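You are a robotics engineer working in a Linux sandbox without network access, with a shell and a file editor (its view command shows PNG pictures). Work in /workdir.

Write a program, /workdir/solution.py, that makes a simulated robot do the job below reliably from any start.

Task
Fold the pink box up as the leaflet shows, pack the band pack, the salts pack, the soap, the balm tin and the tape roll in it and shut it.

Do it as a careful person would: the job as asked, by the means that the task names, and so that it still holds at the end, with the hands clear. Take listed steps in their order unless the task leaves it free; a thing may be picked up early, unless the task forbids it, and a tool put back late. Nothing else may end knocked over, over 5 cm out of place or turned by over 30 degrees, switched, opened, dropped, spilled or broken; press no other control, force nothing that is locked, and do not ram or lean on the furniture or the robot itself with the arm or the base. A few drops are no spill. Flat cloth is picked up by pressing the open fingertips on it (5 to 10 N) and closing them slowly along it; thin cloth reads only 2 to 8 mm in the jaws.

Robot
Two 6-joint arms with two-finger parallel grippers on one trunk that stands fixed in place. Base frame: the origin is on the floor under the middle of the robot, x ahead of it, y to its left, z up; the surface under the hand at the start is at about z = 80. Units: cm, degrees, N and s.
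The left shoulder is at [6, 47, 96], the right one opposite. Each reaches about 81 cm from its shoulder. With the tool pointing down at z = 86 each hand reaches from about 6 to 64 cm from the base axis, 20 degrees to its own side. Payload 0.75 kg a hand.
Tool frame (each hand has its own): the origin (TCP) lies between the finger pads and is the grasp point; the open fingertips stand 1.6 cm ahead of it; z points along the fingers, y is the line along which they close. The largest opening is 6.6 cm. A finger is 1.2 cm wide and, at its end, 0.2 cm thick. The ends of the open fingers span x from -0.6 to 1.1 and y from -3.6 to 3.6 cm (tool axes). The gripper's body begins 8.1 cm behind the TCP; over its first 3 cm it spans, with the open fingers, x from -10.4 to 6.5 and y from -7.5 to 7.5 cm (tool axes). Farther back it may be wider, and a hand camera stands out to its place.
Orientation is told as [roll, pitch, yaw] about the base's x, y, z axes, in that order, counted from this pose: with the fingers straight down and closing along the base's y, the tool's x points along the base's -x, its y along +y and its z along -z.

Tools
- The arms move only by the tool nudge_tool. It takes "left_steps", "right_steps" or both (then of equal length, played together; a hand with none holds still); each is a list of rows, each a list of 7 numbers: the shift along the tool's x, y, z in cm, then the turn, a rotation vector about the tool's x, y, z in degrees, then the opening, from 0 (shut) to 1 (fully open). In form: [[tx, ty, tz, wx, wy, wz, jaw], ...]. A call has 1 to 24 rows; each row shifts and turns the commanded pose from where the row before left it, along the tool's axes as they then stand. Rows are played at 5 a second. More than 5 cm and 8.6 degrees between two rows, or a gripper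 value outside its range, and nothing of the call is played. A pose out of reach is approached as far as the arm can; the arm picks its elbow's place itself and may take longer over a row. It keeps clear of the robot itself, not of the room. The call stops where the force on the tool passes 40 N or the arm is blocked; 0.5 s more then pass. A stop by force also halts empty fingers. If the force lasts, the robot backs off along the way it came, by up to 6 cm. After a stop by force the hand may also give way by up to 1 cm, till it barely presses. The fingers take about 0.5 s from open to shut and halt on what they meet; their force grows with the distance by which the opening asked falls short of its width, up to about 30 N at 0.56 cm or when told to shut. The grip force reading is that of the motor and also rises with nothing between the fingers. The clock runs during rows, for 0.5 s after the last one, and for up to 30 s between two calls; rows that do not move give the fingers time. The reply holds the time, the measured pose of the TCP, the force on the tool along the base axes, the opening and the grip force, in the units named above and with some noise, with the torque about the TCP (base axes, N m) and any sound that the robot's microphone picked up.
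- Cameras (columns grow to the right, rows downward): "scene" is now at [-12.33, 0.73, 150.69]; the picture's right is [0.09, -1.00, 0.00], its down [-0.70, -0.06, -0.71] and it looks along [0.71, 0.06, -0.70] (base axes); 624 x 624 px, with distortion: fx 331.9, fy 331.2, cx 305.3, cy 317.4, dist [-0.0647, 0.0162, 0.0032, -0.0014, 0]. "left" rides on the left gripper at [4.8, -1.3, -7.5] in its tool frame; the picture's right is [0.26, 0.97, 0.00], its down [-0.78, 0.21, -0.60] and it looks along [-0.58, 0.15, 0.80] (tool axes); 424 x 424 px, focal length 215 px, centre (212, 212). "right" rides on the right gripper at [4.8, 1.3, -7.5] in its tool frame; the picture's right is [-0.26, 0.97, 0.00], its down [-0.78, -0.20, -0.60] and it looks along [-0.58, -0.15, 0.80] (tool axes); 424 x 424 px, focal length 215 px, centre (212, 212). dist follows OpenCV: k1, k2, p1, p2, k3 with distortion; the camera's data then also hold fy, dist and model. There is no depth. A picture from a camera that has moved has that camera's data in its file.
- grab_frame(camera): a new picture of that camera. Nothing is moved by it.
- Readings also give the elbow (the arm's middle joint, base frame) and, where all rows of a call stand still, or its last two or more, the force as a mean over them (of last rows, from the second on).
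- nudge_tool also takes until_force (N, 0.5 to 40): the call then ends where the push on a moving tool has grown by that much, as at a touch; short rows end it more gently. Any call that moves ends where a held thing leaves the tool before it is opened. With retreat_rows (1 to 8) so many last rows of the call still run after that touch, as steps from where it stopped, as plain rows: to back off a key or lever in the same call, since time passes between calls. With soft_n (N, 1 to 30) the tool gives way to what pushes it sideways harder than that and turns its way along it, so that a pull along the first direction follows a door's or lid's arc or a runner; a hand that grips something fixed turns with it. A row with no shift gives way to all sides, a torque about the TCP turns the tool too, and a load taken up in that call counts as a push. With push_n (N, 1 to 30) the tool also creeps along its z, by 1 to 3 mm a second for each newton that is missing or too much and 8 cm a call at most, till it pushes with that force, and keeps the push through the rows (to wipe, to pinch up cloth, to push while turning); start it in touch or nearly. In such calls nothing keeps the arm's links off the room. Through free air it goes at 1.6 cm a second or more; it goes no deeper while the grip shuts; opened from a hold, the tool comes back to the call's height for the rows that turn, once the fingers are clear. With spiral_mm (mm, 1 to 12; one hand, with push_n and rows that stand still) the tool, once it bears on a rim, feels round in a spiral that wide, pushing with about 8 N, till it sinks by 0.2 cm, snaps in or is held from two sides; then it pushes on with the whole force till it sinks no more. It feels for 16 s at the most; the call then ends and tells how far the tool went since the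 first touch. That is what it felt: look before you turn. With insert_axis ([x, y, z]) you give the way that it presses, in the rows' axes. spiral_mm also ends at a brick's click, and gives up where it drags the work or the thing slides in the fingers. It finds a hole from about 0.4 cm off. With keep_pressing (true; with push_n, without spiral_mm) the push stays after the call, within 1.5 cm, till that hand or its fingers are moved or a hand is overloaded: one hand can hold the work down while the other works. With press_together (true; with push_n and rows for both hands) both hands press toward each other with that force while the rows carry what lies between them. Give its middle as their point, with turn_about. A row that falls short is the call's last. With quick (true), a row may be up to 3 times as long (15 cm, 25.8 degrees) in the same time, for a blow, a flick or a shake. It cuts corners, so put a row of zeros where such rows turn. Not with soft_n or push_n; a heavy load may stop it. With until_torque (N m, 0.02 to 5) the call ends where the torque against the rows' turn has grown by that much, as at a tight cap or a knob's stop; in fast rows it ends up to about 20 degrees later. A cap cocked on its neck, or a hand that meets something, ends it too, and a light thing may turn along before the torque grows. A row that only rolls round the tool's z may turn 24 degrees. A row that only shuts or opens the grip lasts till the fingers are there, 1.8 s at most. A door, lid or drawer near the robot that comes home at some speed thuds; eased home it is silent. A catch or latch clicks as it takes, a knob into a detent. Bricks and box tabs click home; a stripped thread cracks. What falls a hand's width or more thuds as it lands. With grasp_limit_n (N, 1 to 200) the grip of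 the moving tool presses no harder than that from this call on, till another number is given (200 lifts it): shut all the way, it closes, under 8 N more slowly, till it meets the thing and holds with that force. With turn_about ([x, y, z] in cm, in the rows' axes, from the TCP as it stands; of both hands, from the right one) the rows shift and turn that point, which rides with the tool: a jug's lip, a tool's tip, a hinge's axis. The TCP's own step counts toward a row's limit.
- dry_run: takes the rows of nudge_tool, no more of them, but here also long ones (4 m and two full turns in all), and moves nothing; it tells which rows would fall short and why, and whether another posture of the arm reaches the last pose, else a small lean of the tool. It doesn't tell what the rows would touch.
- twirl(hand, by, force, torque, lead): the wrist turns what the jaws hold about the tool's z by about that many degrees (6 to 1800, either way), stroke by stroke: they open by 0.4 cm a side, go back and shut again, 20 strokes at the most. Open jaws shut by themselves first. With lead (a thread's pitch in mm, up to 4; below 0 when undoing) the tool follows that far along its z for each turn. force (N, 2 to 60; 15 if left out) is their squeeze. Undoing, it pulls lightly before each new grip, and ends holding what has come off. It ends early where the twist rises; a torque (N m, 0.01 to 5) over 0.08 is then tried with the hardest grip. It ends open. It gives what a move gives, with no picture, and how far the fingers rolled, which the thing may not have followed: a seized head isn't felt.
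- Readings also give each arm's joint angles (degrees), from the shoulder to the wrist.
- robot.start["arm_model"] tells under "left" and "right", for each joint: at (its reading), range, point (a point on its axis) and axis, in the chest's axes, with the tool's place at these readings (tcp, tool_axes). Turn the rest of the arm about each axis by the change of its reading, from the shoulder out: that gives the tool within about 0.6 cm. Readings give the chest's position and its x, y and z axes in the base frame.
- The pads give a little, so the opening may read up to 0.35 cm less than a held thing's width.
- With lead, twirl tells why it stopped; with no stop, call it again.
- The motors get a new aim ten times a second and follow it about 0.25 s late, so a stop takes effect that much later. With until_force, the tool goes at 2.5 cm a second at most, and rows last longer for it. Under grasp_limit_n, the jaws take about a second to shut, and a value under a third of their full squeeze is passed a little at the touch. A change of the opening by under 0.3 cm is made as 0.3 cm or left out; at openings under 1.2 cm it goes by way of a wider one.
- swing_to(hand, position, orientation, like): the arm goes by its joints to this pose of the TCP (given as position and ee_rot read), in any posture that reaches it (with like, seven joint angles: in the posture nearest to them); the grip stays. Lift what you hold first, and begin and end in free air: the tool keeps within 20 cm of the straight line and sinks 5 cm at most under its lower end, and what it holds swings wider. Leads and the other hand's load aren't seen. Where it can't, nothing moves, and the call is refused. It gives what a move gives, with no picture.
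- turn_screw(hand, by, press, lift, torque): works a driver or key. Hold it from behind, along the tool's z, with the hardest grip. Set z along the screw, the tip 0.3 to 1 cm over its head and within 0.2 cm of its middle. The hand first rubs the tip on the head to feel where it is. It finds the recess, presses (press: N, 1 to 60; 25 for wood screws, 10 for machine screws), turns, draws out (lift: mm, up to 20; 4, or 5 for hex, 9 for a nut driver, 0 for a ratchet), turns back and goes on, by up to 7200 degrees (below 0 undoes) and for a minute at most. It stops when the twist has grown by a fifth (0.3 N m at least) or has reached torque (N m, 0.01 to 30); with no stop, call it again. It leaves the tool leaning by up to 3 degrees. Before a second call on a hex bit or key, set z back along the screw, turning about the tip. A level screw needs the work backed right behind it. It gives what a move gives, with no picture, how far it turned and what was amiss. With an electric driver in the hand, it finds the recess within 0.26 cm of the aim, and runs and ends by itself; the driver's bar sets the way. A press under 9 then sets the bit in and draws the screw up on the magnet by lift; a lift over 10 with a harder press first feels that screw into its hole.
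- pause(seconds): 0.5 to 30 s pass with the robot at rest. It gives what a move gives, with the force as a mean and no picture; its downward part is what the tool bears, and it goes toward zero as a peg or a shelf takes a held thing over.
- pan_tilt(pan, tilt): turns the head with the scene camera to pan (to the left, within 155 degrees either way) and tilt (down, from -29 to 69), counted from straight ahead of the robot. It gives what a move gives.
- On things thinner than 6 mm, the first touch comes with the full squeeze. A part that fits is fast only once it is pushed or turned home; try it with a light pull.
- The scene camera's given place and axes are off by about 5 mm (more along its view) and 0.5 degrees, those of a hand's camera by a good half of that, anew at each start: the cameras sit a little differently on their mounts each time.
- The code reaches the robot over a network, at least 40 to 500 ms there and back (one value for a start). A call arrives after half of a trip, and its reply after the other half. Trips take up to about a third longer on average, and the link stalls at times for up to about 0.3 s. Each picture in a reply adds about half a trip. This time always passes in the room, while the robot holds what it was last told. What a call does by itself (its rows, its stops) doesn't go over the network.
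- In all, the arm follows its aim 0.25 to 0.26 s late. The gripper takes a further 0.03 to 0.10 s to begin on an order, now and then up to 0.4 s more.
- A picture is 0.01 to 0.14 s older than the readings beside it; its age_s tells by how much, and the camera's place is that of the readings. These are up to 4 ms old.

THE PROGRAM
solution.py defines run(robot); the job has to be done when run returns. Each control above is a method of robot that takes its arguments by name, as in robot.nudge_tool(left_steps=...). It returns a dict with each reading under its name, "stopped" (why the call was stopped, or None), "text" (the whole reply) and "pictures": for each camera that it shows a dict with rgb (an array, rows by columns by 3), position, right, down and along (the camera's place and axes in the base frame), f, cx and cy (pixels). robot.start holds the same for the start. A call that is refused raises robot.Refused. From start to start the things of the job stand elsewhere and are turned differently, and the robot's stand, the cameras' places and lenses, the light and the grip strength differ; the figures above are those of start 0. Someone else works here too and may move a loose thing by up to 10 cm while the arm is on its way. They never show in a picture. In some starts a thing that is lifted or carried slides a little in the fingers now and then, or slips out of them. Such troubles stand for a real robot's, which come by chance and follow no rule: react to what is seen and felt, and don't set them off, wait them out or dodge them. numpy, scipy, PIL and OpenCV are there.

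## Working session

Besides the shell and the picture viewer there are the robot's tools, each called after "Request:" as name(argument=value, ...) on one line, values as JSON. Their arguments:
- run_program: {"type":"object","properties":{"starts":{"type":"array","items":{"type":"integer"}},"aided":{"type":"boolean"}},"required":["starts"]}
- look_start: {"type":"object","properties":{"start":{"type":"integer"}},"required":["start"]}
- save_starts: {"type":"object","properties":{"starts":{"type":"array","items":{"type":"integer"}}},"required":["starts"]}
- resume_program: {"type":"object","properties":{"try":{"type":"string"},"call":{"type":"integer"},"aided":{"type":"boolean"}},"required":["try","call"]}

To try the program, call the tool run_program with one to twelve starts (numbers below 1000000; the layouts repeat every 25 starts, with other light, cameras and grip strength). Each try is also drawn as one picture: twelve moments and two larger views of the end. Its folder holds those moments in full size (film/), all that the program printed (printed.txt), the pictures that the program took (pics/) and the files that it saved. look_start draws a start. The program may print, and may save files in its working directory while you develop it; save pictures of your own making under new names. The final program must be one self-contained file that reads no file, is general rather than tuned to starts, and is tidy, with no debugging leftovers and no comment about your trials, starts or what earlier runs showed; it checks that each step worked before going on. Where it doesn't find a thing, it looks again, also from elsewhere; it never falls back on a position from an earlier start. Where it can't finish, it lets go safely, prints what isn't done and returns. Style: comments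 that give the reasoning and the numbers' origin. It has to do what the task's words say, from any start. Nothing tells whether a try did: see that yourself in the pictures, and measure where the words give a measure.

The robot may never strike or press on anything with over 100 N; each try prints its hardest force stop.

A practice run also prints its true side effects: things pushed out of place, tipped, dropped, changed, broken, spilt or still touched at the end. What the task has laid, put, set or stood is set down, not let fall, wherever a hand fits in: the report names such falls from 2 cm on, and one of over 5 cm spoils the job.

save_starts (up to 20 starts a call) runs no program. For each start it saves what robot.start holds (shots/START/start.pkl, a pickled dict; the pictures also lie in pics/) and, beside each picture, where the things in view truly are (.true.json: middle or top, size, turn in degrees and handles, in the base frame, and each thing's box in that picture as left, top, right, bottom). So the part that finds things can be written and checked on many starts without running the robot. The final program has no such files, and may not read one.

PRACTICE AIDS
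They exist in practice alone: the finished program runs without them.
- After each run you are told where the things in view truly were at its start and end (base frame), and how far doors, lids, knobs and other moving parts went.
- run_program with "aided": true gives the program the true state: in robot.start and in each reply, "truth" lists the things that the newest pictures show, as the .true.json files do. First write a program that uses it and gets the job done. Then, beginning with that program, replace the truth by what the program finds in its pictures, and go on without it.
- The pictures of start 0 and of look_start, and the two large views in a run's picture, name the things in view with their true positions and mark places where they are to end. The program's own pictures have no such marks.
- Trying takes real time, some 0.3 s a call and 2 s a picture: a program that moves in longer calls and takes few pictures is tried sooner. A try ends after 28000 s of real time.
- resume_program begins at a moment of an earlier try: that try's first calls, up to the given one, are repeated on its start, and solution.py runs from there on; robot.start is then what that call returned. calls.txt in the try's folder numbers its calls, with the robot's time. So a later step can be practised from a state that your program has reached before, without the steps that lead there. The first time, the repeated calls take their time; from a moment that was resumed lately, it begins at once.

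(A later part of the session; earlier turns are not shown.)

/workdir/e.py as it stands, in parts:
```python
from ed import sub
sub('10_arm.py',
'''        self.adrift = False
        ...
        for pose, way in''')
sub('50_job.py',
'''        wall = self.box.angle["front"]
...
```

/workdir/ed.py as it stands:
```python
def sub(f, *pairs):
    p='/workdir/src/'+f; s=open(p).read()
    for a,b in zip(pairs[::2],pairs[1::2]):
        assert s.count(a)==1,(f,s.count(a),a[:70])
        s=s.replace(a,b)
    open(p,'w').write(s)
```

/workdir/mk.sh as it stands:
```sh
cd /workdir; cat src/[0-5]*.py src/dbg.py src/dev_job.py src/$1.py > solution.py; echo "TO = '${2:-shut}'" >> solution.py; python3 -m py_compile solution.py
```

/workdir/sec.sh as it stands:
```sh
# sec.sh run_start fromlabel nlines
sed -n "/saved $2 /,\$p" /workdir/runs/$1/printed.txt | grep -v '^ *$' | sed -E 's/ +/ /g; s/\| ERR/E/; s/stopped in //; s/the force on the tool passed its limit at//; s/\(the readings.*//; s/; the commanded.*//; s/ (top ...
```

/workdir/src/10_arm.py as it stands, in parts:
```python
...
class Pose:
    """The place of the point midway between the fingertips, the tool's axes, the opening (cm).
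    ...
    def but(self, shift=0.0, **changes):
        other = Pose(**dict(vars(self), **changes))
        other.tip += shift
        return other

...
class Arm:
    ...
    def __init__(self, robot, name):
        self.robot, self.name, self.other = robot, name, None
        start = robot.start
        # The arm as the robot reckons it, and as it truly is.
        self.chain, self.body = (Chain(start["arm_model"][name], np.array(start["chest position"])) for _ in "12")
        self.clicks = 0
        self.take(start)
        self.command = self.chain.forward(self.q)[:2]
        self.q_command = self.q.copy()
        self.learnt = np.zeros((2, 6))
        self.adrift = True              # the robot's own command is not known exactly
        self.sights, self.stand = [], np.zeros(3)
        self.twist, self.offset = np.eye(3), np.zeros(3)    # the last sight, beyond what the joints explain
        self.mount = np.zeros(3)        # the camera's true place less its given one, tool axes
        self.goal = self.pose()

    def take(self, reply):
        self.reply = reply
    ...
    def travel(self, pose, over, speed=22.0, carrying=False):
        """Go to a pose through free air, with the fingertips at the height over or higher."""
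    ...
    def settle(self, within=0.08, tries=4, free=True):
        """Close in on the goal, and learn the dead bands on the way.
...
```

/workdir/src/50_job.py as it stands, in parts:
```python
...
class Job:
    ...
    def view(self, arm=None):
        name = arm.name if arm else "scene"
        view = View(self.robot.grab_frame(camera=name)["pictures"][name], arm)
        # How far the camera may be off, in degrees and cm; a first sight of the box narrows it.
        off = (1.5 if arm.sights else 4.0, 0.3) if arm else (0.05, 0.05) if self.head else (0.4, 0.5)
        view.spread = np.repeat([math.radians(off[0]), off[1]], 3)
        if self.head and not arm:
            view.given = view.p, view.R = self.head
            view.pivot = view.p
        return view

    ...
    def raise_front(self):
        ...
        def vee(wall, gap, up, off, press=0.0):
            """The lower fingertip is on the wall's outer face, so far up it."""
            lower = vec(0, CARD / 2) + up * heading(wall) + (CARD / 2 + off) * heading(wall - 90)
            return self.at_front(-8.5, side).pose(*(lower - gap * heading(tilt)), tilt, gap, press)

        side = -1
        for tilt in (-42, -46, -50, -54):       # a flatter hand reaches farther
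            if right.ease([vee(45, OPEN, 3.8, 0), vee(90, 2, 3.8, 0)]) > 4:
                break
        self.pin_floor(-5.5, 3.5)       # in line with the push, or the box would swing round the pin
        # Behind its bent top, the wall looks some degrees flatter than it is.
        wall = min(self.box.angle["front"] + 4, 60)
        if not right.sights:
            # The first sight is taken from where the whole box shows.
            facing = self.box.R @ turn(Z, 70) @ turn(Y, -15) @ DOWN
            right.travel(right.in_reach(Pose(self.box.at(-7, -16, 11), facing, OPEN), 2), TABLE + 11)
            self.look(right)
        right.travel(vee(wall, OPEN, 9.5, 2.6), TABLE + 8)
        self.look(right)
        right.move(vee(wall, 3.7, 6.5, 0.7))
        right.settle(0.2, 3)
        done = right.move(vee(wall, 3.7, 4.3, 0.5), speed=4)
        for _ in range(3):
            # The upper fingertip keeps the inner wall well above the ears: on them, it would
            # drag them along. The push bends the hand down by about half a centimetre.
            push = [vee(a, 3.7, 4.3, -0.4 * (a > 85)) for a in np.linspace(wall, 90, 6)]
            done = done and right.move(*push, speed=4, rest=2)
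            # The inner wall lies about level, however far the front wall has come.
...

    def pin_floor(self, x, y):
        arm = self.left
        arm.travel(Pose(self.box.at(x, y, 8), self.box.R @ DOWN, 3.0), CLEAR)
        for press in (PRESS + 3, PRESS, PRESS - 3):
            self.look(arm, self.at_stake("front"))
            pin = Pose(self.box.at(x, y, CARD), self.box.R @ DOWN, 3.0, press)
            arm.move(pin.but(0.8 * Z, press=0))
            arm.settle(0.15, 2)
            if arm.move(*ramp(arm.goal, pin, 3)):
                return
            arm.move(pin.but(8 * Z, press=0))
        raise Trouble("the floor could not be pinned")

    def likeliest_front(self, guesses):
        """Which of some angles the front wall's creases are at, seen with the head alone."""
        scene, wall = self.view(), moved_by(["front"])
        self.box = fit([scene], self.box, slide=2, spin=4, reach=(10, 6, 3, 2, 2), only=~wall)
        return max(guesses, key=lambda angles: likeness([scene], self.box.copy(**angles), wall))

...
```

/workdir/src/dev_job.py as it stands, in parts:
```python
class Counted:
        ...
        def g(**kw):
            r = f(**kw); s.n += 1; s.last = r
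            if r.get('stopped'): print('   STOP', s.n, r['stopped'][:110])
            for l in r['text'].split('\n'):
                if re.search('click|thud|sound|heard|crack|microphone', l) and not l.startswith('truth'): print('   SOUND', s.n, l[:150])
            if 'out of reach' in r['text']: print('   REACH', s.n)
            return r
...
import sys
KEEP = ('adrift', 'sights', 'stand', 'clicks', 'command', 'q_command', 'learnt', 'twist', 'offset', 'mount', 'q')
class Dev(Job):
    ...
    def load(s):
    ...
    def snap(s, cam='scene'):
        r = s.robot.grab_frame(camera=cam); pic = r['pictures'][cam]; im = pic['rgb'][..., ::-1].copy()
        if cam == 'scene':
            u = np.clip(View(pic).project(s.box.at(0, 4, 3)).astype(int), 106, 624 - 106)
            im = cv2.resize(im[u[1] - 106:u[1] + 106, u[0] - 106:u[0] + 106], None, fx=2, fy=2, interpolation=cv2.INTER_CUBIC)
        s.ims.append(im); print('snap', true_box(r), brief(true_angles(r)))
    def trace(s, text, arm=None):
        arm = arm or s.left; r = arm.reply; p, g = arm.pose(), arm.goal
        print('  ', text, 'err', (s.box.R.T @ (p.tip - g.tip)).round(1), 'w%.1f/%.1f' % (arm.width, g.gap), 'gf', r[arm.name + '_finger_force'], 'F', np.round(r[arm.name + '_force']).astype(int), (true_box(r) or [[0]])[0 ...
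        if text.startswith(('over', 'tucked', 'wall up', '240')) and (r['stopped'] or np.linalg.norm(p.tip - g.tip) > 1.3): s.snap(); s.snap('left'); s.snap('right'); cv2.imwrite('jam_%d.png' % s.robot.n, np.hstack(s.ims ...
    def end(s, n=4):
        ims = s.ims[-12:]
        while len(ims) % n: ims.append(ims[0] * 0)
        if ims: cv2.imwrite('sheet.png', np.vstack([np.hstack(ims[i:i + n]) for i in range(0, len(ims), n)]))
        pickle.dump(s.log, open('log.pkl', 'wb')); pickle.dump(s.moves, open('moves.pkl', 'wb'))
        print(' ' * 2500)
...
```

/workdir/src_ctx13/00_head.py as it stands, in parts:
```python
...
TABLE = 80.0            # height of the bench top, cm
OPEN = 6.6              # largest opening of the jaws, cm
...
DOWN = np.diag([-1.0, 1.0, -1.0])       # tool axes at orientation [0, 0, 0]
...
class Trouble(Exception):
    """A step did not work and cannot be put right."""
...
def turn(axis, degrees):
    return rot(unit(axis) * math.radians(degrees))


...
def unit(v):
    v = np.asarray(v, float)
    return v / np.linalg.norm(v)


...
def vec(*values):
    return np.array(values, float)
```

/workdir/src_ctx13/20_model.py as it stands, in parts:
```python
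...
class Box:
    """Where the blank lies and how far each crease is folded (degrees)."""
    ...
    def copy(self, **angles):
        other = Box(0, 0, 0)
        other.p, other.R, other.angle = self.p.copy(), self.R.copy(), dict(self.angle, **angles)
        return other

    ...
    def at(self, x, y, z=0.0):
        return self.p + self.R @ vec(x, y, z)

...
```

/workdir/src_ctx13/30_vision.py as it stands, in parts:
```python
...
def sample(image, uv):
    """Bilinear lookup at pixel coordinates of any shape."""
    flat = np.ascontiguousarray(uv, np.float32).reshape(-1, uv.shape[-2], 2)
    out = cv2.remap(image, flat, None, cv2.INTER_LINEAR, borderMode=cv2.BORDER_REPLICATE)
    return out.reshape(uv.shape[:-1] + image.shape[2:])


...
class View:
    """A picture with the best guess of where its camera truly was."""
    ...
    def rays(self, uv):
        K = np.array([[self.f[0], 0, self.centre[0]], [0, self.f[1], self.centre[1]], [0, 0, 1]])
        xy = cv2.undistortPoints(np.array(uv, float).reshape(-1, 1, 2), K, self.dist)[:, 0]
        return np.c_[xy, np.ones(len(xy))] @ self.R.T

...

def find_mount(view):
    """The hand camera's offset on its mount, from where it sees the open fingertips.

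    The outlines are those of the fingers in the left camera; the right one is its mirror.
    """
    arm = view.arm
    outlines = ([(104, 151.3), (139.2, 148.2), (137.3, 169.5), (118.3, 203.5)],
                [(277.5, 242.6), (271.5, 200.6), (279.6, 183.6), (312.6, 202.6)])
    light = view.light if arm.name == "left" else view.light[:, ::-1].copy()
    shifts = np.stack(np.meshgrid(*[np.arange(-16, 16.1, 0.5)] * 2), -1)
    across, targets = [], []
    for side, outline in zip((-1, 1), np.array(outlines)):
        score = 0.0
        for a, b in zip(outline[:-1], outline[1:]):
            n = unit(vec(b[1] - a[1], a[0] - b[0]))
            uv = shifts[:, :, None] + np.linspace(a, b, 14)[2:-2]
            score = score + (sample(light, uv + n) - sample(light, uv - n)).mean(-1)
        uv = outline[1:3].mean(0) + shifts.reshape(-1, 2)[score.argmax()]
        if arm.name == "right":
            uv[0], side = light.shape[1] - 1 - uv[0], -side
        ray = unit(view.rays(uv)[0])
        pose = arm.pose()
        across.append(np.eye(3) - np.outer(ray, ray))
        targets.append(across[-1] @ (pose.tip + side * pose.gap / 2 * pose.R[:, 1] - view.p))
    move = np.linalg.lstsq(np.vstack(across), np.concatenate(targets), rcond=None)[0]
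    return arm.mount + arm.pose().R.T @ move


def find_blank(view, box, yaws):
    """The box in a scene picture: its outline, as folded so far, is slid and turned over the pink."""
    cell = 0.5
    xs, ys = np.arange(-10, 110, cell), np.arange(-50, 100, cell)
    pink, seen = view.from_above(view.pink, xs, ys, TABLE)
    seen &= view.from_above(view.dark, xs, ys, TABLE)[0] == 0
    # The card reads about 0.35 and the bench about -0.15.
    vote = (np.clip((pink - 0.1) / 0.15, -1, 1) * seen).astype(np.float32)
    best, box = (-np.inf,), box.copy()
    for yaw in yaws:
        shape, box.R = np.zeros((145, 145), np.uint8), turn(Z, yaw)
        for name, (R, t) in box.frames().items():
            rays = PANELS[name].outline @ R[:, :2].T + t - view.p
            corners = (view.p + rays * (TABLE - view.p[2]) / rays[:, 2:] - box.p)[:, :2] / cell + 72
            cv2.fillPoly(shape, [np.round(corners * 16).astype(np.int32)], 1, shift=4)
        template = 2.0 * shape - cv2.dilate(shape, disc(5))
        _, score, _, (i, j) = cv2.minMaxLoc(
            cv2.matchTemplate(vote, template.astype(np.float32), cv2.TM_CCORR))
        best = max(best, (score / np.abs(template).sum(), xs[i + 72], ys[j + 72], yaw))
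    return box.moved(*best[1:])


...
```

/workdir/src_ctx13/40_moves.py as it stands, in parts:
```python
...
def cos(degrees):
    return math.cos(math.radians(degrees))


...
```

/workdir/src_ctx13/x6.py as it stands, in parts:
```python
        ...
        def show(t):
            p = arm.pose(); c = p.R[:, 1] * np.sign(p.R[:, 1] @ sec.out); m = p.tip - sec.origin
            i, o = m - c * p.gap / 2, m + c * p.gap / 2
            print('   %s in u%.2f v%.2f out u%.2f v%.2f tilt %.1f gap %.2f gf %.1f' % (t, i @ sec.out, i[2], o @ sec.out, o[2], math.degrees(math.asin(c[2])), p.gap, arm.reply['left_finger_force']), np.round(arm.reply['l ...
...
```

```bash
cd /workdir && cp -r src src_ctx14 && python3 - <<'E'
from ed import sub
s=open('src/30_vision.py').read()
a=s.index('def find_mount'); b=s.index('def find_blank')
s=s[:a]+'''def find_mount(view):
    """The hand camera's offset on its mount, from where it sees the open fingertips.

    The outlines are those of the fingers in the left camera; the right one is its mirror.
    Glare or a dark background may mislead in one picture, so the pictures' scores add up.
    """
    arm = view.arm
    outlines = np.array([[(104, 151.3), (139.2, 148.2), (137.3, 169.5), (118.3, 203.5)],
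                         [(277.5, 242.6), (271.5, 200.6), (279.6, 183.6), (312.6, 202.6)]])
    log = view.log if arm.name == "left" else view.log[:, ::-1].copy()
    shifts = np.stack(np.meshgrid(*[np.arange(-22, 22.1, 0.5)] * 2), -1)
    across, targets = [], []
    for side, outline in zip((-1, 1), outlines):
        for a, b in zip(outline[:-1], outline[1:]):
            n = unit(vec(b[1] - a[1], a[0] - b[0]))
            uv = shifts[:, :, None] + np.linspace(a, b, 14)[2:-2]
            step = sample(log, uv + n) - sample(log, uv - n)
            # Any change of colour counts, but most of all one to a brighter background.
            arm.finger_scores[side] += np.log(np.maximum(step, -0.3 * step).max(-1) + 0.05).mean(-1)
        uv = outline[1:3].mean(0) + shifts.reshape(-1, 2)[arm.finger_scores[side].argmax()]
        if arm.name == "right":
            uv[0], side = log.shape[1] - 1 - uv[0], -side
        ray = unit(view.rays(uv)[0])
        pose = arm.pose()
        across.append(np.eye(3) - np.outer(ray, ray))
        targets.append(across[-1] @ (pose.tip + side * OPEN / 2 * pose.R[:, 1] - view.p))
    move = np.linalg.lstsq(np.vstack(across), np.concatenate(targets), rcond=None)[0]
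    return arm.mount + arm.pose().R.T @ move


'''+s[b:]
open('src/30_vision.py','w').write(s)
sub('10_arm.py','''        self.goal = self.pose()

    def take''','''        self.finger_scores = {-1: 0.0, 1: 0.0}
        self.goal = self.pose()

    def take''')
sub('50_job.py','''        view = View(self.robot.grab_frame(camera=name)["pictures"][name], arm)
''','''        picture = self.robot.grab_frame(camera=name)["pictures"][name]
        if arm and len(arm.sights) < 8 and arm.width > OPEN - 0.08:
            arm.mount = find_mount(View(picture, arm))
        view = View(picture, arm)
''',
'''        # Behind its bent top, the wall looks some degrees flatter than it is.
        wall = min(self.box.angle["front"] + 4, 60)
''','''        wall = min(self.box.angle["front"] + 1, 60)
''')
s=open('src/50_job.py').read()
a=s.index('        right.move(vee(wall, 3.7, 6.5, 0.7))'); b=s.index('    def pin_floor')
s=s[:a]+'''        right.move(vee(wall, 3.7, 6.5, 1.2))
        right.settle(0.2, 3)
        # The upper fingertip keeps the inner wall well above the ears: on them, it would drag them along.
        push = [vee(wall, 3.7, 4.7, 1.1), vee(wall, 3.7, 4.2, 0.5)] + [vee(a, 3.7, 4.2, 0) for a in np.linspace(wall, 90, 6)]
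        beyond = 0.0
        for _ in range(4):
            done = right.move(*push, speed=4, rest=2)
            # The inner wall lies about level, however far the front wall has come.
            wall = self.likeliest_front([dict(front=a, top=level - a, inner=0) for a in range(51, 97, 2)
                                         for level in (160, 170, 180)])["front"]
            self.trace("wall up %d" % wall, right)
            if wall > 86 or not done:
                break
            # The hand bends under the push, by up to a centimetre that its readings don't show.
            beyond += min(0.6, 3.5 * cos(wall))
            push = [vee(90, 3.7, 4.2, -beyond)]
        if wall < 76 or right.width > right.goal.gap + 0.7:
            raise Trouble("the front wall would not come up")
        for up, press in ((3.7, 0), (3.0, 3), (2.3, 3)):
            right.move(vee(90, 2.8, up, 0.1 - beyond + 0.4 * (not done), press), speed=2, rest=2)
        self.trace("half over", right)

'''+s[b:]
open('src/50_job.py','w').write(s)
sub('dev_job.py',"'mount', 'q')","'mount', 'q', 'finger_scores')")
E
cat src/55_pack.py src/57_lid.py src/58_main.py src/60_run.py; cat mk.sh
```

```text
    # ------------------------------------------------------------ packing

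    def stand_back(self):
        """Take the left hand out of the head's view and the right hand's way."""
        self.left.travel(Pose(self.box.at(-2, 10, 16), self.box.R @ DOWN, OPEN), CLEAR)

    def search(self, good):
        """Look for a thing with the head, and then with each hand from above the box and the bench."""
        self.stand_back()
        if good.find(self.view()):
            return
        for arm, y in ((self.left, self.box.p[1]), (self.left, 6), (self.right, -14), (self.right, -28)):
            for x in (32, 44):
                arm.travel(Pose([x, y, TABLE + 16], DOWN, OPEN), TABLE + 16)
                seen = good.find(self.view(arm))
                if seen or x == 44 and arm is self.right:
                    self.right.travel(PARKED, TABLE + 16)
                if seen:
                    return
            self.stand_back()
        raise Trouble("the %s is nowhere to be seen" % good.name)

    @staticmethod
    def way_to_hold(arm, good, place, steepest, skew):
        """Side and least lean with which the arm gets at a thing, and also at a place for it.

        The hand may be turned toward the shoulder by skew; the jaws then turn the thing square.
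        """
        home = bearing(arm.chain.shoulder - good.p)
        off = 0.0 if good.round else wrap(good.yaw - home, 180)
        side = home + off - np.clip(off, -skew, skew)
        for lean in range(0, steepest + 1, 5):
            for s in (side, side + 180)[:2 if lean == 0 else 1]:
                poses = good.held(good.p, s, lean), good.held(*place, lean)
                if all(arm.ease([pose.but(3 * Z), pose], elbow=33) > 0 for pose in poses):
                    return s, lean
        return None

    def pick(self, arm, good, side, lean):
        """Take hold of a thing, unless it is not as it was last seen."""
        pose = good.held(good.p, side, lean, OPEN)
        arm.travel(pose.but(-6.5 * pose.R[:, 2]), CLEAR)
        before, yaw, stance = good.p, good.yaw, good.stance
        if not good.find(self.view(arm), within=14):
            good.p = None
            return False
        turned = 0.0 if good.round else wrap(good.yaw - yaw, 180)
        self.trace("found %s %s %.0f m%.2f side %.0f lean %d %s" % (good.name, good.p, good.yaw, good.misfit, side, lean, "EDGE" * (good.stance is not FLAT)), arm)
        if np.linalg.norm((good.p - before)[:2]) > 3 or abs(turned) > 15 or good.stance is not stance:
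            return False
        pose = good.held(good.p, side + turned, lean, min(OPEN, good.size[1] + 1.8))
        arm.move(pose.but(-3.2 * pose.R[:, 2]), speed=8)
        arm.settle(0.15, 2)
        good.handled = True
        # A hand that stays high has a fingertip on top of something.
        if arm.move(pose, speed=5) and arm.pose().tip[2] < pose.tip[2] + 0.9:
            # Far out, the arm may sink a centimetre past its aim.
            arm.settle(0.35, 3, free=False)
            self.trace("around", arm)
            arm.move(pose.but(gap=0), rest=6, grasp_limit_n=GENTLE)
            self.trace("gripped", arm)
            if self.holds(arm, good):
                return True
        arm.grip(pose.gap)
        arm.move(arm.goal.but(-7 * pose.R[:, 2]))
        return False

    @staticmethod
    def holds(arm, good):
        return abs(arm.width - good.size[1] + 0.1) < 0.55 and arm.reply[arm.name + "_finger_force"] > 2.5

    def lay_flat(self, arm, good):
        """Tip what the hand holds on edge past its point of balance (31 degrees at most), and let it sink."""
        held, across = arm.goal, turn(Z, good.yaw) @ Y

        def tipped(way):
            T, foot = turn(np.cross(Z, way * across), 42), good.p + way * good.size[1] / 2 * across
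            return held.but(tip=foot + T @ (held.tip - foot) + 0.2 * Z, R=T @ held.R)

        # Tipped the first way, the tin comes to lie with its label up.
        end = tipped(max((-1, 1), key=lambda way: min(0, arm.ease([held, tipped(way)]))))
        arm.move(held.toward(end, 0.5).but(0.5 * Z), end, speed=5)
        arm.move(arm.goal.but(gap=good.size[1] + 2.4), speed=3, rest=2)
        arm.move(arm.goal.but(-7 * arm.goal.R[:, 2]), speed=6)
        self.trace("laid flat", arm)
        good.p = None

    def carry(self, arm, good, pose):
        """Bring what the hand holds to a pose, going on after a stop for as long as it is held."""
        good.p = None
        for _ in range(3):
            try:
                return arm.travel(pose, TABLE + CARRY + 1, 18, carrying=True)
            except Trouble:
                if not self.holds(arm, good):
                    raise Trouble("the %s slipped out" % good.name) from None

    def put(self, arm, good, p, side, lean):
        """Set down what the hand holds. It is pushed a millimetre home, so that it cannot drop."""
        pose = good.held(p, side, lean)
        if not (arm.move(pose.but(CARRY * Z), pose.but(1.2 * Z), speed=8, carrying=True) and self.holds(arm, good)):
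            raise Trouble("the %s did not get to its place" % good.name)
        arm.settle(0.2, 1, free=False)
        arm.move(pose.but(-0.1 * Z), speed=4, rest=2)
        self.trace("down", arm)
        arm.move(arm.goal.but(gap=good.size[1] + 0.8), rest=2)
        arm.move(arm.goal.but(-3.5 * pose.R[:, 2]), arm.goal.but(-8.5 * pose.R[:, 2]))
        arm.grip(OPEN)
        good.p, good.yaw = p, side

    def is_in(self, good, within):
        """Whether a thing lies flat near its slot, clear of where the wings and the flap will come."""
        if good.p is None or good.stance is not FLAT:
            return False
        x, y, _ = ((good.corners(FLAT) @ turn(Z, good.yaw).T + good.p - self.box.p) @ self.box.R).T
        return (np.abs(x).max() < 9.9 and -6.3 < y.min() and y.max() < 7.6
                and np.linalg.norm(good.p - self.box.at(*good.slot, CARD)) < within)

    def stow(self, good, lean):
        """Carry what the left hand holds to its slot."""
        arm = self.left
        # A flatter hand would meet the near wall, so the thing may come down on an edge first.
        upright = min(lean, 25 if good.slot[0] < -5 else 30)

        def slot():
            return self.box.at(*good.slot, CARD + good.size[0] / 2 * sin(lean - upright)), self.box.yaw + 180

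        self.carry(arm, good, good.held(*slot(), upright).but((CARRY + 2) * Z))
        self.look(arm)
        self.put(arm, good, *slot(), upright)
        if not good.find(self.view(arm), within=4):
            good.p = None
        self.trace("packed %s %s" % (self.is_in(good, 1.4), good.p is not None and (good.p - self.box.p) @ self.box.R))

    def pack(self, good, within):
        """What the left hand cannot reach, the right one brings to the bench before the box."""
        left, right = self.left, self.right
        for attempt in range(8):
            if good.p is None:
                self.search(good)
            if self.is_in(good, within + 0.3 * max(0, attempt - 2)):
                return
            slot, spot = (self.box.at(*good.slot, CARD), self.box.yaw + 180), (self.handover, -110.0)
            choices = [(left, slot, 30, 0), (right, spot, 35, 0), (left, slot, 40, 22), (right, spot, 45, 22)]
            if self.handover[1] > self.box.at(0, FRONT_Y)[1] - 6:
                del choices[1]      # there is little room between the tray and the box
            for arm, *choice in choices:
                way = self.way_to_hold(arm, good, *choice)
                if way:
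                    break
            else:
                raise Trouble("the %s is out of reach" % good.name)
            if arm is right:
                self.stand_back()
            if self.pick(arm, good, *way):
                if good.stance is not FLAT:
                    self.lay_flat(arm, good)
                elif arm is left:
                    self.stow(good, way[1])
                else:
                    self.carry(right, good, good.held(*spot, way[1]).but(CARRY * Z))
                    self.put(right, good, *spot, way[1])
            if arm is right:
                right.travel(PARKED, TABLE + 14)
        raise Trouble("the %s could not be packed" % good.name)

    def pack_all(self):
        if self.handover is None:
            self.stand_back()
            view = self.view()
            for good in self.goods:
                if not good.find(view):
                    self.search(good)
                self.trace("seen %s %s %.0f" % (good.name, good.p, good.yaw))
            # The tray ends within 7 cm of the goods' middles.
            x, y, _ = np.array([good.p for good in self.goods]).T
            self.handover = vec(max(36, x.min() + 2), min(max(2, y.max() + 11), self.box.at(0, FRONT_Y)[1] - 5), TABLE)
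        for good in self.goods:
            self.pack(good, 1.4)
        # One thing may have knocked another out of its place.
        self.left.travel(Pose(self.box.at(0, 0, 13), self.box.R @ DOWN, OPEN), CLEAR)
        view = self.view(self.left)
        for good in self.goods:
            if not good.find(view, within=4):
                good.p = None
            self.trace("check %s %s %.2f" % (self.is_in(good, 3), good.stance, good.misfit))
        for good in self.goods:
            self.pack(good, 3.0)

    # ------------------------------------------------------------ shutting

    def chock(self, y, z):
        """The right hand's open fingertips, as a stop before the front wall."""
        for lean in (40, 44, 48, 52):
            # The gripper's body sinks as the hand leans.
            pose = Pose(self.box.at(LID_GRASP, FRONT_Y, 2.8 + 0.12 * (lean - 40)),
                        self.box.R @ turn(Z, 90) @ turn(Y, -lean) @ DOWN, OPEN)
            if self.right.ease([pose]) > 2:
                break
        return pose.but(self.box.R @ vec(0, y, z))

    def look_at_lid(self, hinges, behind=12):
        high = LidPoses.corner(self.box.angle["back"], self.box.angle["lid"])[1] + 13
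        self.left.travel(LidPoses(self.box).section.pose(behind, max(15, high), 0, OPEN), CLEAR)
        self.look(self.left, hinges)
        return self.box.angle["back"], self.box.angle["lid"]

    def raise_back(self):
        """Swing the lid up by its flap, along the arc that bends the back wall's crease.

        A fresh crease is stiff till it yields, and soft from then on, so the one that yields
        first takes the whole bend. An arc 2 mm too tight would buckle the lid's crease, while
        one too wide just lifts the box's back a little, and the goods' weight bends the right one.
        """
        arm, at, flap = self.left, LidPoses(self.box), self.box.angle["flap"]
        back, lid = self.box.angle["back"], self.box.angle["lid"]
        arm.travel(at.holding(back, lid, flap, 4.0, 6.5), CLEAR)
        arm.move(at.holding(back, lid, flap, 4.0), speed=6)
        arm.settle(0.3, 2)
        arm.move(at.holding(back, lid, flap), rest=3, grasp_limit_n=12)
        self.trace("flap held")
        arc = [(6, 6), (12, 10)] + [(b, 10) for b in range(20, 71, 10)]
        path = [at.holding(b, l, flap).but(self.box.R @ vec(0, 1 - b / 70, np.interp(b, (0, 20, 70), (0, 1.1, 0.6))))
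                for b, l in [(back, lid)] + arc if b >= back]
        if arm.move(*path, speed=5):
            arm.wait(8)
            self.trace("back up")
            arm.move(*[at.holding(b, l, flap).but(0.4 * Z) for b, l in ((58, 6), (48, 3), (40, 0))], speed=8)
        arm.grip(4.0)
        arm.move(arm.goal.but(-5 * arm.goal.R[:, 2]))
        self.box.angle.update(back=28, lid=0)

    def push_over(self):
        """Push the back wall up and the lid down, tuck the flap in and press the lid home."""
        arm, at = self.left, LidPoses(self.box)
        back, lid = self.box.angle["back"], self.box.angle["lid"]

        def behind(b, l, **place):
            return at.pushing(b, l, max(-70, b + l - 160), **place)

        way = [behind(back, lid, inset=-5, off=2.5), behind(back, lid, inset=2.1, off=1.2)]
        arm.travel(way[0], TABLE + 20)
        arm.move(way[1], speed=8)
        arm.settle(0.3, 2)
        # The back wall goes first: its crease is the softer, and the push has more leverage on it.
        # The flap's edge swings out between the jaws, and passes only if the push is near its crease.
        for b, l, inset in ((40, 10, 2.0), (60, 12, 2.0), (76, 16, 2.1), (82, 30, 2.6), (86, 42, 3.2)):
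            if b + l > back + lid:
                done = arm.move(behind(b, l, inset=inset), speed=7)
                self.trace("over %d" % (b + l))
                if not done or np.linalg.norm(arm.pose().tip - arm.goal.tip) > 1.5:
                    arm.move(*way[::-1], speed=7)
                    raise Trouble("the lid jams on its way")
                way.append(arm.goal)
        self.right.move(self.chock(-4, 1.2))
        self.right.travel(PARKED, TABLE + 6)
        # To pass the front wall the flap must be bent in by 98 degrees. That is done while the
        # lid is steep, with both fingertips sliding toward the crease, so that the light box
        # is pushed down and not away. Beyond 100 degrees the pinch holds by friction alone.
        high = max(0.0, arm.pose().tip[2] - arm.goal.tip[2])
        done = arm.move(*[at.tucking(*step) for step in (
            (38, self.box.angle["flap"] - 8, 3.3, 3.1), (39, 75, 3.2, 3.0), (41, 90, 3.05, 2.8),
            (44, 105, 2.9, 2.55), (48, 118, 2.75, 2.4), (58, 118, 2.75, 2.4), (68, 118, 2.75, 2.4),
            (77, 114, 2.75, 2.4))], speed=3, rest=2)
        self.trace("tucked")
        # A flap or wing that has landed on a wall keeps the hand from getting down.
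        if not done or arm.pose().tip[2] > arm.goal.tip[2] + high + 0.8:
            arm.move(at.pushing(90, 70, 10, 5.5, 2.75), *way[::-1], speed=6)
            raise Trouble("the flap does not go in")
        arm.move(at.pushing(90, 82, 12, 4.0, 2.75), at.pushing(90, 88, -8, 5.5, 2.75), speed=2)
        self.trace("down")
        self.press_lid(10)
        arm.move(arm.goal.but(14 * Z))

    def press_lid(self, seconds):
        """Held for a while, the creases lose some of the spring that the flap's friction has to bear."""
        arm = self.left
        home = LidPoses(self.box).pushing(90, 90, -10, 5.5, 2.75)
        arm.move(home, speed=2)
        arm.move(home.but(press=4), rest=3)
        arm.wait(seconds)
        self.trace("pressed")
        arm.move(home.but(1.5 * Z), home.but(5 * Z, gap=OPEN), speed=3)

    def close_lid(self):
        right = self.right
        anywhere = {"back": (0, 75), "lid": (-15, 66), "flap": (10, 110)}
        self.look_at_lid(anywhere if self.box.angle["back"] > 10 else {"flap": (10, 110)})
        right.travel(self.chock(-5, 6.2), TABLE + 9)
        self.look(right)
        right.move(self.chock(-1.8, 0))
        right.settle(0.2, 2)
        right.move(self.chock(-0.3, 0), speed=3)
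        back, lid = self.look_at_lid({})
        if back < 18:
            self.raise_back()
            back, lid = self.look_at_lid({"back": (0, 50), "lid": (-6, 50)})
        if back < 12:
            raise Trouble("the back wall does not stay up")
        self.push_over()
        # The rim of the open box looks much like a shut lid, but the goods give it away.
        views = self.view(), self.view(self.left)
        if any(good.find(view, within=5) for good in self.goods for view in views):
            raise Trouble("the lid has sprung open again")
        self.box.angle.update(back=90, lid=90, flap=88)

    def shut(self):
        if self.box.angle["back"] < 82:
            self.close_lid()
        for least in (176.5, 172):
            if sum(self.look_at_lid({"lid": (60, 95)}, -2)) > least:
                return
            self.left.travel(LidPoses(self.box).pushing(90, self.box.angle["lid"], -10, 5.5, 2.75, 2.0), CLEAR)
            self.press_lid(28)
        raise Trouble("the lid does not stay down")

    # ------------------------------------------------------------ the whole job

    def let_go(self):
        """Set down what the hands carry, open them and draw them clear."""
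        for arm in (self.right, self.left):
            try:
                if any(good.handled and good.p is None and self.holds(arm, good) for good in self.goods):
                    arm.move(arm.goal.but(Z * (TABLE + 1.2 - arm.goal.tip[2])), speed=5, until_force=20)
                if arm.goal.tip[2] < TABLE + 22:
                    slack = arm.goal.but(0.5 * Z, gap=min(OPEN, arm.width + 1.5), press=0.0, squeeze=0.0)
                    arm.move(slack, speed=3, rest=2)
                    arm.move(slack.but(-7 * slack.R[:, 2]), speed=6)
                arm.grip(OPEN)
                if arm is self.right:
                    arm.travel(PARKED, TABLE + 14)
            except (Trouble, self.robot.Refused) as trouble:
                print("Letting go: %s." % trouble)

    def bring(self, x, y):
        """Set the box square at a place, unless it is there. That also rights its near side."""
        for attempt in range(2):
            off = max(abs(self.box.p[0] - x) / 1.2, abs(self.box.p[1] - y) / 1.5, abs(self.box.yaw) / 4)
            if off > 1 or attempt == 0 and self.box.angle["side-"] < 84 and not self.locked:
                self.place(x, y, 0)

    def first_side(self, x, y):
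        """The near side goes first, as it makes a handle to move the blank by."""
        tilts = range(-3, 58, 10)
        section = self.across("side-", *self.grasp_for("side-", tilts))
        # The strokes shove the blank some 3 cm away from the robot.
        if self.left.ease([section.pinning(4.5, t, 6, 0) for t in tilts]) < 0 or self.box.p[0] < x - 3:
            self.drag(x, y, self.box.yaw)
        self.fold("side-", 86, 150, 10)

    def steps(self, x, y):
        """The job in the leaflet's order: what is to be done, where the box has to be, and how.

        Far panels are in reach only with the box at x = 39.5. Near ones have to lie on the
        bench, which is sure to reach as near as the blank did. The box is kept to the left
        while its front wall lies flat by the tray, and then comes within the right arm's reach.
        """
        far, near, left, right = 39.5, np.clip(x, 39.5, 44.5), max(22, y + 1.5), max(22, y - 9.5)
        return [
            ("fold up the near side", None, lambda: self.first_side(near, left)),
            ("fold up the far side", (far, left), lambda: self.fold("side+", 86, 150, 10)),
            ("fold in the far ears", (far, left), lambda: [self.fold_ear(e + " ear+", 62) for e in ("front", "back")]),
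            ("fold in the near ears", (near, left), lambda: [self.fold_ear(e + " ear-", 62) for e in ("front", "back")]),
            ("crease the front wall's top", (far, left), lambda: self.fold("inner", 68, 160)),
            ("fold up the front wall", (far, left), lambda: (self.fold("front", 38, 88), self.straighten("side+"))),
            ("roll the front wall over", (far, right), self.roll_front),
            ("square the far back ear", (far, right), lambda: self.fold_ear("back ear+", 86)),
            ("fold up the far wing", (far, right), lambda: self.fold("wing+", 93, 172, 8)),
            ("fold up the flap", (far, right), lambda: self.fold("flap", 58, 125, 3)),
            ("square the near back ear", (46.5, right), lambda: self.fold_ear("back ear-", 86)),
            ("fold up the near wing", (46.5, right), lambda: self.fold("wing-", 93, 172, 8)),
            ("pack the goods", (far + 0.5, right), self.pack_all),
            ("shut the lid", None, self.shut)]

    def persist(self, what, place, action):
        """Do a step, and begin it anew if it goes wrong."""
        for _ in range(7):
            try:
                if place:
                    self.bring(*place)
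                action()
                return True
            except (Trouble, self.robot.Refused) as trouble:
                print("Trying to %s: %s." % (what, trouble))
                self.let_go()
        return False


def run(robot):
    job = Job(robot)
    undone = ["fold, pack and shut the box"]
    try:
        job.find_box()
        steps = job.steps(*job.box.p[:2])
        undone = [what for what, _, _ in steps]
        for step in steps:
            if not job.persist(*step):
                break
            undone.pop(0)
    except (Trouble, robot.Refused) as trouble:
        print("Giving up: %s." % trouble)
    print("Not done: %s." % "; ".join(undone) if undone else "The box is folded, packed and shut.")
cd /workdir; cat src/[0-5]*.py src/dbg.py src/dev_job.py src/$1.py > solution.py; echo "TO = '${2:-shut}'" >> solution.py; python3 -m py_compile solution.py
```

```bash
cd /workdir && sh sec.sh 082_start118 wing- 70
```

```text
look 557 l s176/213 h67/78 box [47.3 21.6] 0.3 ([-0.3 -0.3]) E
look 565 l s163/193 h80/93 box [40.7 22. ] -0.0 ([-0.3 -0.2]) E
 seen band pack [ 34.16 -13.22 80.19] 11 err [-0. -0. -0.3] w6.6/6.6 gf 0.0 F [-9 4 -3] [41.0, 22.2]
 seen salts pack [ 34.89 -20.66 80.16] 5 err [-0. -0. -0.3] w6.6/6.6 gf 0.0 F [-9 4 -3] [41.0, 22.2]
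 seen soap [ 35.73 -27.82 80.43] 9 err [-0. -0. -0.3] w6.6/6.6 gf 0.0 F [-9 4 -3] [41.0, 22.2]
 seen balm tin [ 44.26 -15.42 80.38] -1 err [-0. -0. -0.3] w6.6/6.6 gf 0.0 F [-9 4 -3] [41.0, 22.2]
 seen tape roll [ 45.37 -23.96 80.3 ] -9 err [-0. -0. -0.3] w6.6/6.6 gf 0.0 F [-9 4 -3] [41.0, 22.2]
 sync r
 found band pack [ 34.08 -13.15 80.17] 10 m0.04 side -169 lean 0 err [ 0.1 -0.1 -0.3] w6.6/6.6 gf 0.0 F [-2 0 2] [41.0, 22.2] backE+=95
 around err [ 0.2 0. -0.1] w5.8/5.8 gf 0.1 F [2 2 5] [41.0, 22.2] backE+=95
 gripped err [0.1 0.2 0.1] w3.9/0.0 gf 5.4 F [8 8 1] [41.0, 22.2] backE+=95
 down err [ 0.2 0.3 -0. ] w3.9/0.0 gf 5.5 F [ -9 -17 5] [41.0, 22.2] backE+=95
 found band pack [36.07 2.06 79.71] 70 m0.11 side 70 lean 0 err [ 0.1 0.1 -0.8] w6.6/6.6 gf 0.1 F [ 2 -2 4] [41.0, 22.2]
 around err [ 0.1 0.1 -0.1] w5.8/5.8 gf 0.1 F [ 7 -9 -3] [41.0, 22.2]
 gripped err [0.1 0. 0.1] w3.9/0.0 gf 7.0 F [ 10 -14 -1] [41.0, 22.2]
look 597 l s216/240 h63/90 box [40.8 22. ] 0.1 ([-0.2 -0.2]) E
 down err [ 0.3 -0.2 -0.1] w3.9/0.0 gf 6.7 F [-2 2 10] [41.1, 22.2] backE+=95
 packed True [-4.01 2.72 -0.01] err [-0.1 -0. -0. ] w6.6/6.6 gf 0.1 F [-1 0 -6] [41.1, 22.2] backE+=95
 found salts pack [ 34.77 -20.53 80.2 ] 3 m0.05 side -175 lean 0 err [ 0.1 0. -0.1] w6.6/6.6 gf 0.0 F [2 0 4] [41.1, 22.2] backE+=95
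 around err [-0.1 -0.1 -0.1] w5.7/5.8 gf 0.1 F [2 2 3] [41.1, 22.2] backE+=95
 gripped err [0.2 0.2 0.5] w3.9/0.0 gf 7.4 F [2 1 0] [41.1, 22.2] backE+=95
 down err [0.1 0. 0.1] w3.9/0.0 gf 7.1 F [ 8 12 11] [41.1, 22.2] backE+=95
 found salts pack [35.64 1.51 79.82] 70 m0.11 side 70 lean 0 err [ 0.1 -0.2 -0.9] w6.6/6.6 gf 0.1 F [ 2 -3 3] [41.1, 22.2]
 around err [-0.2 0.1 0.3] w5.9/5.8 gf 0.0 F [-1 1 -5] [41.1, 22.2]
 gripped err [ 0.6 -0. -0.5] w4.0/0.0 gf 6.2 F [-7 10 5] [41.1, 22.2]
look 635 l s213/237 h80/107 box [40.7 22. ] -0.1 ([-0.4 -0.2]) E
 down err [-0.1 0.1 -0.7] w4.0/0.0 gf 5.6 F [ 1 -1 6] [41.1, 22.2] backE+=95
 packed True [-5.79 -2.62 0.17] err [-0. -0.3 -0.3] w6.6/6.6 gf 0.1 F [-4 3 1] [41.1, 22.2] backE+=95
 found soap [ 35.71 -27.67 80.31] 9 m0.04 side -171 lean 0 err [ 0.1 0.1 -0.1] w6.6/6.6 gf 0.1 F [3 0 5] [41.1, 22.2] backE+=95
 around err [ 0.1 -0.1 -0. ] w5.4/5.4 gf 0.0 F [2 1 5] [41.1, 22.2] backE+=95
 gripped err [0. 0.2 0.1] w3.6/0.0 gf 4.8 F [ 5 2 -1] [41.1, 22.2] backE+=95
 down err [ 0.4 0.2 -0.1] w3.6/0.0 gf 5.4 F [-11 -17 7] [41.1, 22.2] backE+=95
 found soap [36.03 1.97 80.02] 69 m0.06 side 70 lean 0 err [ 0.1 0.1 -1. ] w6.6/6.6 gf 0.0 F [ 2 -2 3] [41.1, 22.2]
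 around err [ 0. 0. -0.6] w5.4/5.4 gf 0.0 F [ 1 -2 12] [41.1, 22.2]
 gripped err [ 0.1 0.4 -0.1] w3.5/0.0 gf 8.3 F [ 10 -15 0] [41.1, 22.2]
look 669 l s247/282 h53/75 box [40.8 22. ] 0.0 ([-0.3 -0.2]) E
 down err [ 0.4 0.1 -0.1] w3.5/0.0 gf 8.1 F [ 2 -1 5] [41.1, 22.2] backE+=95
 packed True [4.87 3.04 0.1 ] err [ 0.4 0.2 -0.4] w6.6/6.6 gf 0.0 F [ 1 -1 4] [41.1, 22.2] backE+=95
 found balm tin [ 44.28 -15.33 80.29] 1 m0.02 side -140 lean 0 err [ 0.2 -0.1 -0.1] w6.6/6.6 gf 0.0 F [3 2 4] [41.1, 22.2] backE+=95
 around err [ 0. 0.1 -0.3] w6.3/6.2 gf 0.1 F [ 5 3 -4] [41.1, 22.2] backE+=95
 gripped err [ 0.3 -0.1 -0. ] w4.3/0.0 gf 7.0 F [8 8 0] [41.1, 22.2] backE+=95
 down err [ 0.3 0.2 -0.2] w4.3/0.0 gf 7.0 F [-3 -2 11] [41.1, 22.2] backE+=95
 found balm tin [35.99 1.93 80.29] -7 m0.02 side 124 lean 0 err [ 0.1 0. -1. ] w6.6/6.6 gf 0.1 F [0 1 4] [41.1, 22.2]
 around err [ 0. -0.1 0.2] w6.3/6.2 gf 0.0 F [ 6 -8 -3] [41.1, 22.2]
 gripped err [-0.3 0.1 -0.9] w4.3/0.0 gf 7.1 F [ 1 -4 9] [41.1, 22.2]
look 705 l s249/272 h52/56 box [40.8 22. ] 0.1 ([-0.3 -0.2]) E
 down err [-0.2 0.2 -0.6] w4.3/0.0 gf 7.3 F [ 2 -1 4] [41.1, 22.2] backE+=95
 packed True [ 0.96 -2.48 0.3 ] err [ 0.1 -0. 0.1] w6.6/6.6 gf 0.1 F [11 -7 0] [41.1, 22.1] backE+=95
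 found tape roll [ 45.35 -23.76 80.42] 4 m0.07 side -150 lean 0 err [ 0.1 0. -0.1] w6.6/6.6 gf 0.1 F [2 1 5] [41.1, 22.1] backE+=95
 around err [-0. 0.1 -0.2] w6.6/6.4 gf 0.0 F [2 2 4] [41.1, 22.1] backE+=95
 gripped err [ 0.1 -0.2 0.1] w4.6/0.0 gf 8.4 F [8 5 0] [41.1, 22.1] backE+=95
 down err [0.3 0.2 0. ] w4.7/0.0 gf 9.3 F [ 6 9 11] [41.1, 22.1] backE+=95
 found tape roll [36.09 1.87 80.04] 0 m0.10 side 124 lean 0 err [ 0.2 0.1 -1.2] w6.6/6.6 gf 0.0 F [ 2 -2 3] [41.1, 22.1]
 around err [-0.1 -0.1 -0.3] w6.6/6.4 gf 0.0 F [ 10 -14 -2] [41.1, 22.1]
 gripped err [ 0.1 0.1 -0.3] w4.5/0.0 gf 7.2 F [ 3 -4 -1] [41.1, 22.1]
look 737 l s256/283 h60/70 box [40.7 21.9] -0.1 ([-0.4 -0.2]) E
 down err [-0.1 0.1 -0.2] w4.5/0.0 gf 7.4 F [3 0 9] [41.1, 22.1]
 packed True [ 6.34 -2.55 0.35] err [-0.1 -0.1 0.2] w6.6/6.6 gf 0.1 F [13 -8 -1] [41.1, 22.1]
 check True [0, 1, 2] 0.09 err [ 0.1 -0.2 -0.1] w6.6/6.6 gf 0.1 F [10 -7 0] [41.1, 22.1]
 check False [1, 2, 0] 0.35 err [ 0.1 -0.2 -0.1] w6.6/6.6 gf 0.1 F [10 -7 0] [41.1, 22.1]
 check True [0, 1, 2] 0.06 err [ 0.1 -0.2 -0.1] w6.6/6.6 gf 0.1 F [10 -7 0] [41.1, 22.1]
 check True [0, 1, 2] 0.03 err [ 0.1 -0.2 -0.1] w6.6/6.6 gf 0.1 F [10 -7 0] [41.1, 22.1]
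 check True [0, 1, 2] 0.08 err [ 0.1 -0.2 -0.1] w6.6/6.6 gf 0.1 F [10 -7 0] [41.1, 22.1]
 found salts pack [34.96 19.03 80.24] 2 m0.07 side 99 lean 0 err [ 0.1 -0.2 -0.3] w6.6/6.6 gf 0.2 F [ 9 -7 0] [41.1, 22.1]
== saved packed call 748 t 1274.7
look 751 l s264/284 h72/77 box [40.8 21.9] -0.1 ([-0.3 -0.2]) flap=73 E 
look 754 r s260/283 h146/175 box [40.8 22. ] -0.0 ([-0.3 -0.1]) E
look 761 l s208/238 h71/80 box [40.8 22.4] -0.7 ([-0.3 -0.2]) E
 flap held err [-0.2 -0. 0. ] w1.1/0.0 gf 0.1 F [ 7 2 -3] [41.1, 22.6]
```

```bash
cd /workdir && python3 - <<'E'
from ed import sub
sub('dev_job.py',"    def end(s, n=4):","""        if text == '240' and arm.width > g.gap + 0.25: s.snap(); s.snap('left'); s.snap('right'); cv2.imwrite('jam_%d.png' % s.robot.n, np.hstack(s.ims[-3:]))
    def end(s, n=4):""")
E
cat > src/x23.py <<'E'
def script(J):
    st = pickle.load(open('/workdir/runs/082_start102/state_front.pkl', 'rb'))
    J.box = Box(39.6, 22.4, 0.3); J.box.angle = dict(st['box'][2], front=86, top=93, inner=16); J.head = st['extra']['head']
    L = J.left; d = st['arms'][0][0]
    for k in ('sights', 'stand', 'twist', 'offset', 'mount'): setattr(L, k, d[k])
    L.body.at = d['body_at']; L.goal = L.pose()
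    J.snap(); J.snap('right')
    L.move(L.goal.but(9 * Z), L.goal.but(9 * Z, gap=OPEN))
    for x, y, z, yaw, lean in ((4, 0, 5.5, 90, 0), (6, 1, 3, 90, 15), (5, 2, 3, 100, 25), (-5, 2, 3, 90, 20)):
        try:
            L.travel(Pose(J.box.at(x, y, z), turn(Z, -yaw) @ turn(Y, -lean) @ DOWN, OPEN), TABLE + 8)
            J.snap('left')
        except Trouble as t: print(t)
E
sh mk.sh x23
```

```text
(no output)
```

Request:
resume_program(try="082_start102", call=379, aided=true)

```text
start 102: the program ran to its end; ended at 705 s after 14 calls; force stops 0; side effects: kit box front is still touched; kit box inner is still touched; picture: runs/083_start102/film.png
truly, at the start (base frame, cm): pink box middle [44.6, 24.4, 80.1], turned 1.0 degrees; band pack middle [53.5, -4.4, 81.5], turned -87.0 degrees; pink box inside top [44.6, 24.6, 80.3], turned 1.0 degrees; salts pack middle [46.1, -4.2, 81.6], turned -94.0 degrees; soap middle [38.8, -4.3, 81.3], turned -88.0 degrees; balm tin middle [50.0, -14.2, 81.3], turned -90.0 degrees; tape roll middle [41.5, -14.2, 81.6], turned -90.0 degrees; pink box left side middle [31.0, 24.1, 80.1], turned to -0.0 degrees (shut 90.0, open 0.0); pink box left front ear middle [31.2, 13.4, 80.1], turned to -0.0 degrees (shut 90.0, open 0.0); pink box front wall middle [44.8, 13.8, 80.1], turned to -0.0 degrees (shut 90.0, open 0.0); pink box wall top middle [44.9, 11.0, 80.1], turned to -0.0 degrees (shut 90.0, open 0.0); dark goods tray middle [46.0, -9.0, 80.5], turned -90.0 degrees; pink box inner wall middle [44.9, 8.2, 80.1], turned to -0.0 degrees (shut 90.0, open 0.0); pink box left back ear middle [30.8, 34.7, 80.1], turned to 0.0 degrees (shut 90.0, open 0.0); pink box back wall middle [44.4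, 35.0, 80.1], turned to -0.0 degrees (shut 90.0, open 0.0); pink box right front ear middle [58.4, 13.9, 80.1], turned to -0.0 degrees (shut 90.0, open 0.0)
truly, at the end (base frame, cm): pink box middle [39.6, 23.1, 80.2], turned 1.0 degrees; band pack middle [53.5, -4.4, 81.5], turned -87.0 degrees; pink box inside top [39.6, 23.2, 80.3], turned 1.0 degrees; salts pack middle [46.1, -4.2, 81.6], turned -94.0 degrees; soap middle [38.8, -4.3, 81.3], turned -88.0 degrees; balm tin middle [50.0, -14.2, 81.3], turned -90.0 degrees; tape roll middle [41.5, -14.2, 81.6], turned -90.0 degrees; pink box left front ear middle [31.5, 15.1, 82.6], turned to 89.2 degrees (shut 90.0, open 0.0); pink box left side middle [28.5, 22.9, 82.6], turned to 90.1 degrees (shut 90.0, open 0.0); pink box left back ear middle [31.0, 31.5, 82.6], turned to 73.8 degrees (shut 90.0, open 0.0); pink box wall top middle [39.7, 14.6, 85.0], turned to 94.8 degrees (shut 90.0, open 0.0); pink box front wall middle [39.7, 14.6, 82.6], turned to 82.6 degrees (shut 90.0, open 0.0); pink box inner wall middle [39.7, 17.3, 84.8], turned to 8.9 degrees (shut 90.0, open 0.0); pink box back wall middle [39.5, 33.7, 80.2], turned to -0.0 degrees (shut 90.0, open 0.0); pink box right side middle [50.8, 23.2, 82.6], turned to 90.1 degrees (shut 90.0, open 0.0); pink box right front ear middle [47.9, 15.3, 82.6], turned to 89.2 degrees (shut 90.0, open 0.0)
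truly, parts that move: pink box left side turns from 90 (shut) to 0 (open) degrees: -0 at the start, -0 to 149.6 on the way, 90.1 at the end; pink box left front ear turns from 90 (shut) to 0 (open) degrees: -0 at the start, -39.6 to 148.3 on the way, 89.2 at the end; pink box front wall turns from 90 (shut) to 0 (open) degrees: -0 at the start, -0.2 to 88.5 on the way, 82.6 at the end; pink box wall top turns from 90 (shut) to 0 (open) degrees: -0 at the start, -0.1 to 142.5 on the way, 94.8 at the end; pink box inner wall turns from 90 (shut) to 0 (open) degrees: -0 at the start, -1.3 to 15.9 on the way, 8.9 at the end; pink box left back ear turns from 90 (shut) to 0 (open) degrees: 0 at the start, -39.6 to 137.7 on the way, 73.8 at the end; pink box back wall turns from 90 (shut) to 0 (open) degrees: -0 at the start, -0.6 to 0.1 on the way, -0 at the end; pink box right front ear turns from 90 (shut) to 0 (open) degrees: -0 at the start, -46.6 to 143.4 on the way, 89.2 at the end
```

```bash
cd /workdir && cat > src/x24.py <<'E'
def script(J):
    J.box = Box(39.6, 22.4, 0.3)
    J.snap(); J.snap('right'); J.snap('left')
E
sh mk.sh x24
```

```text
(no output)
```

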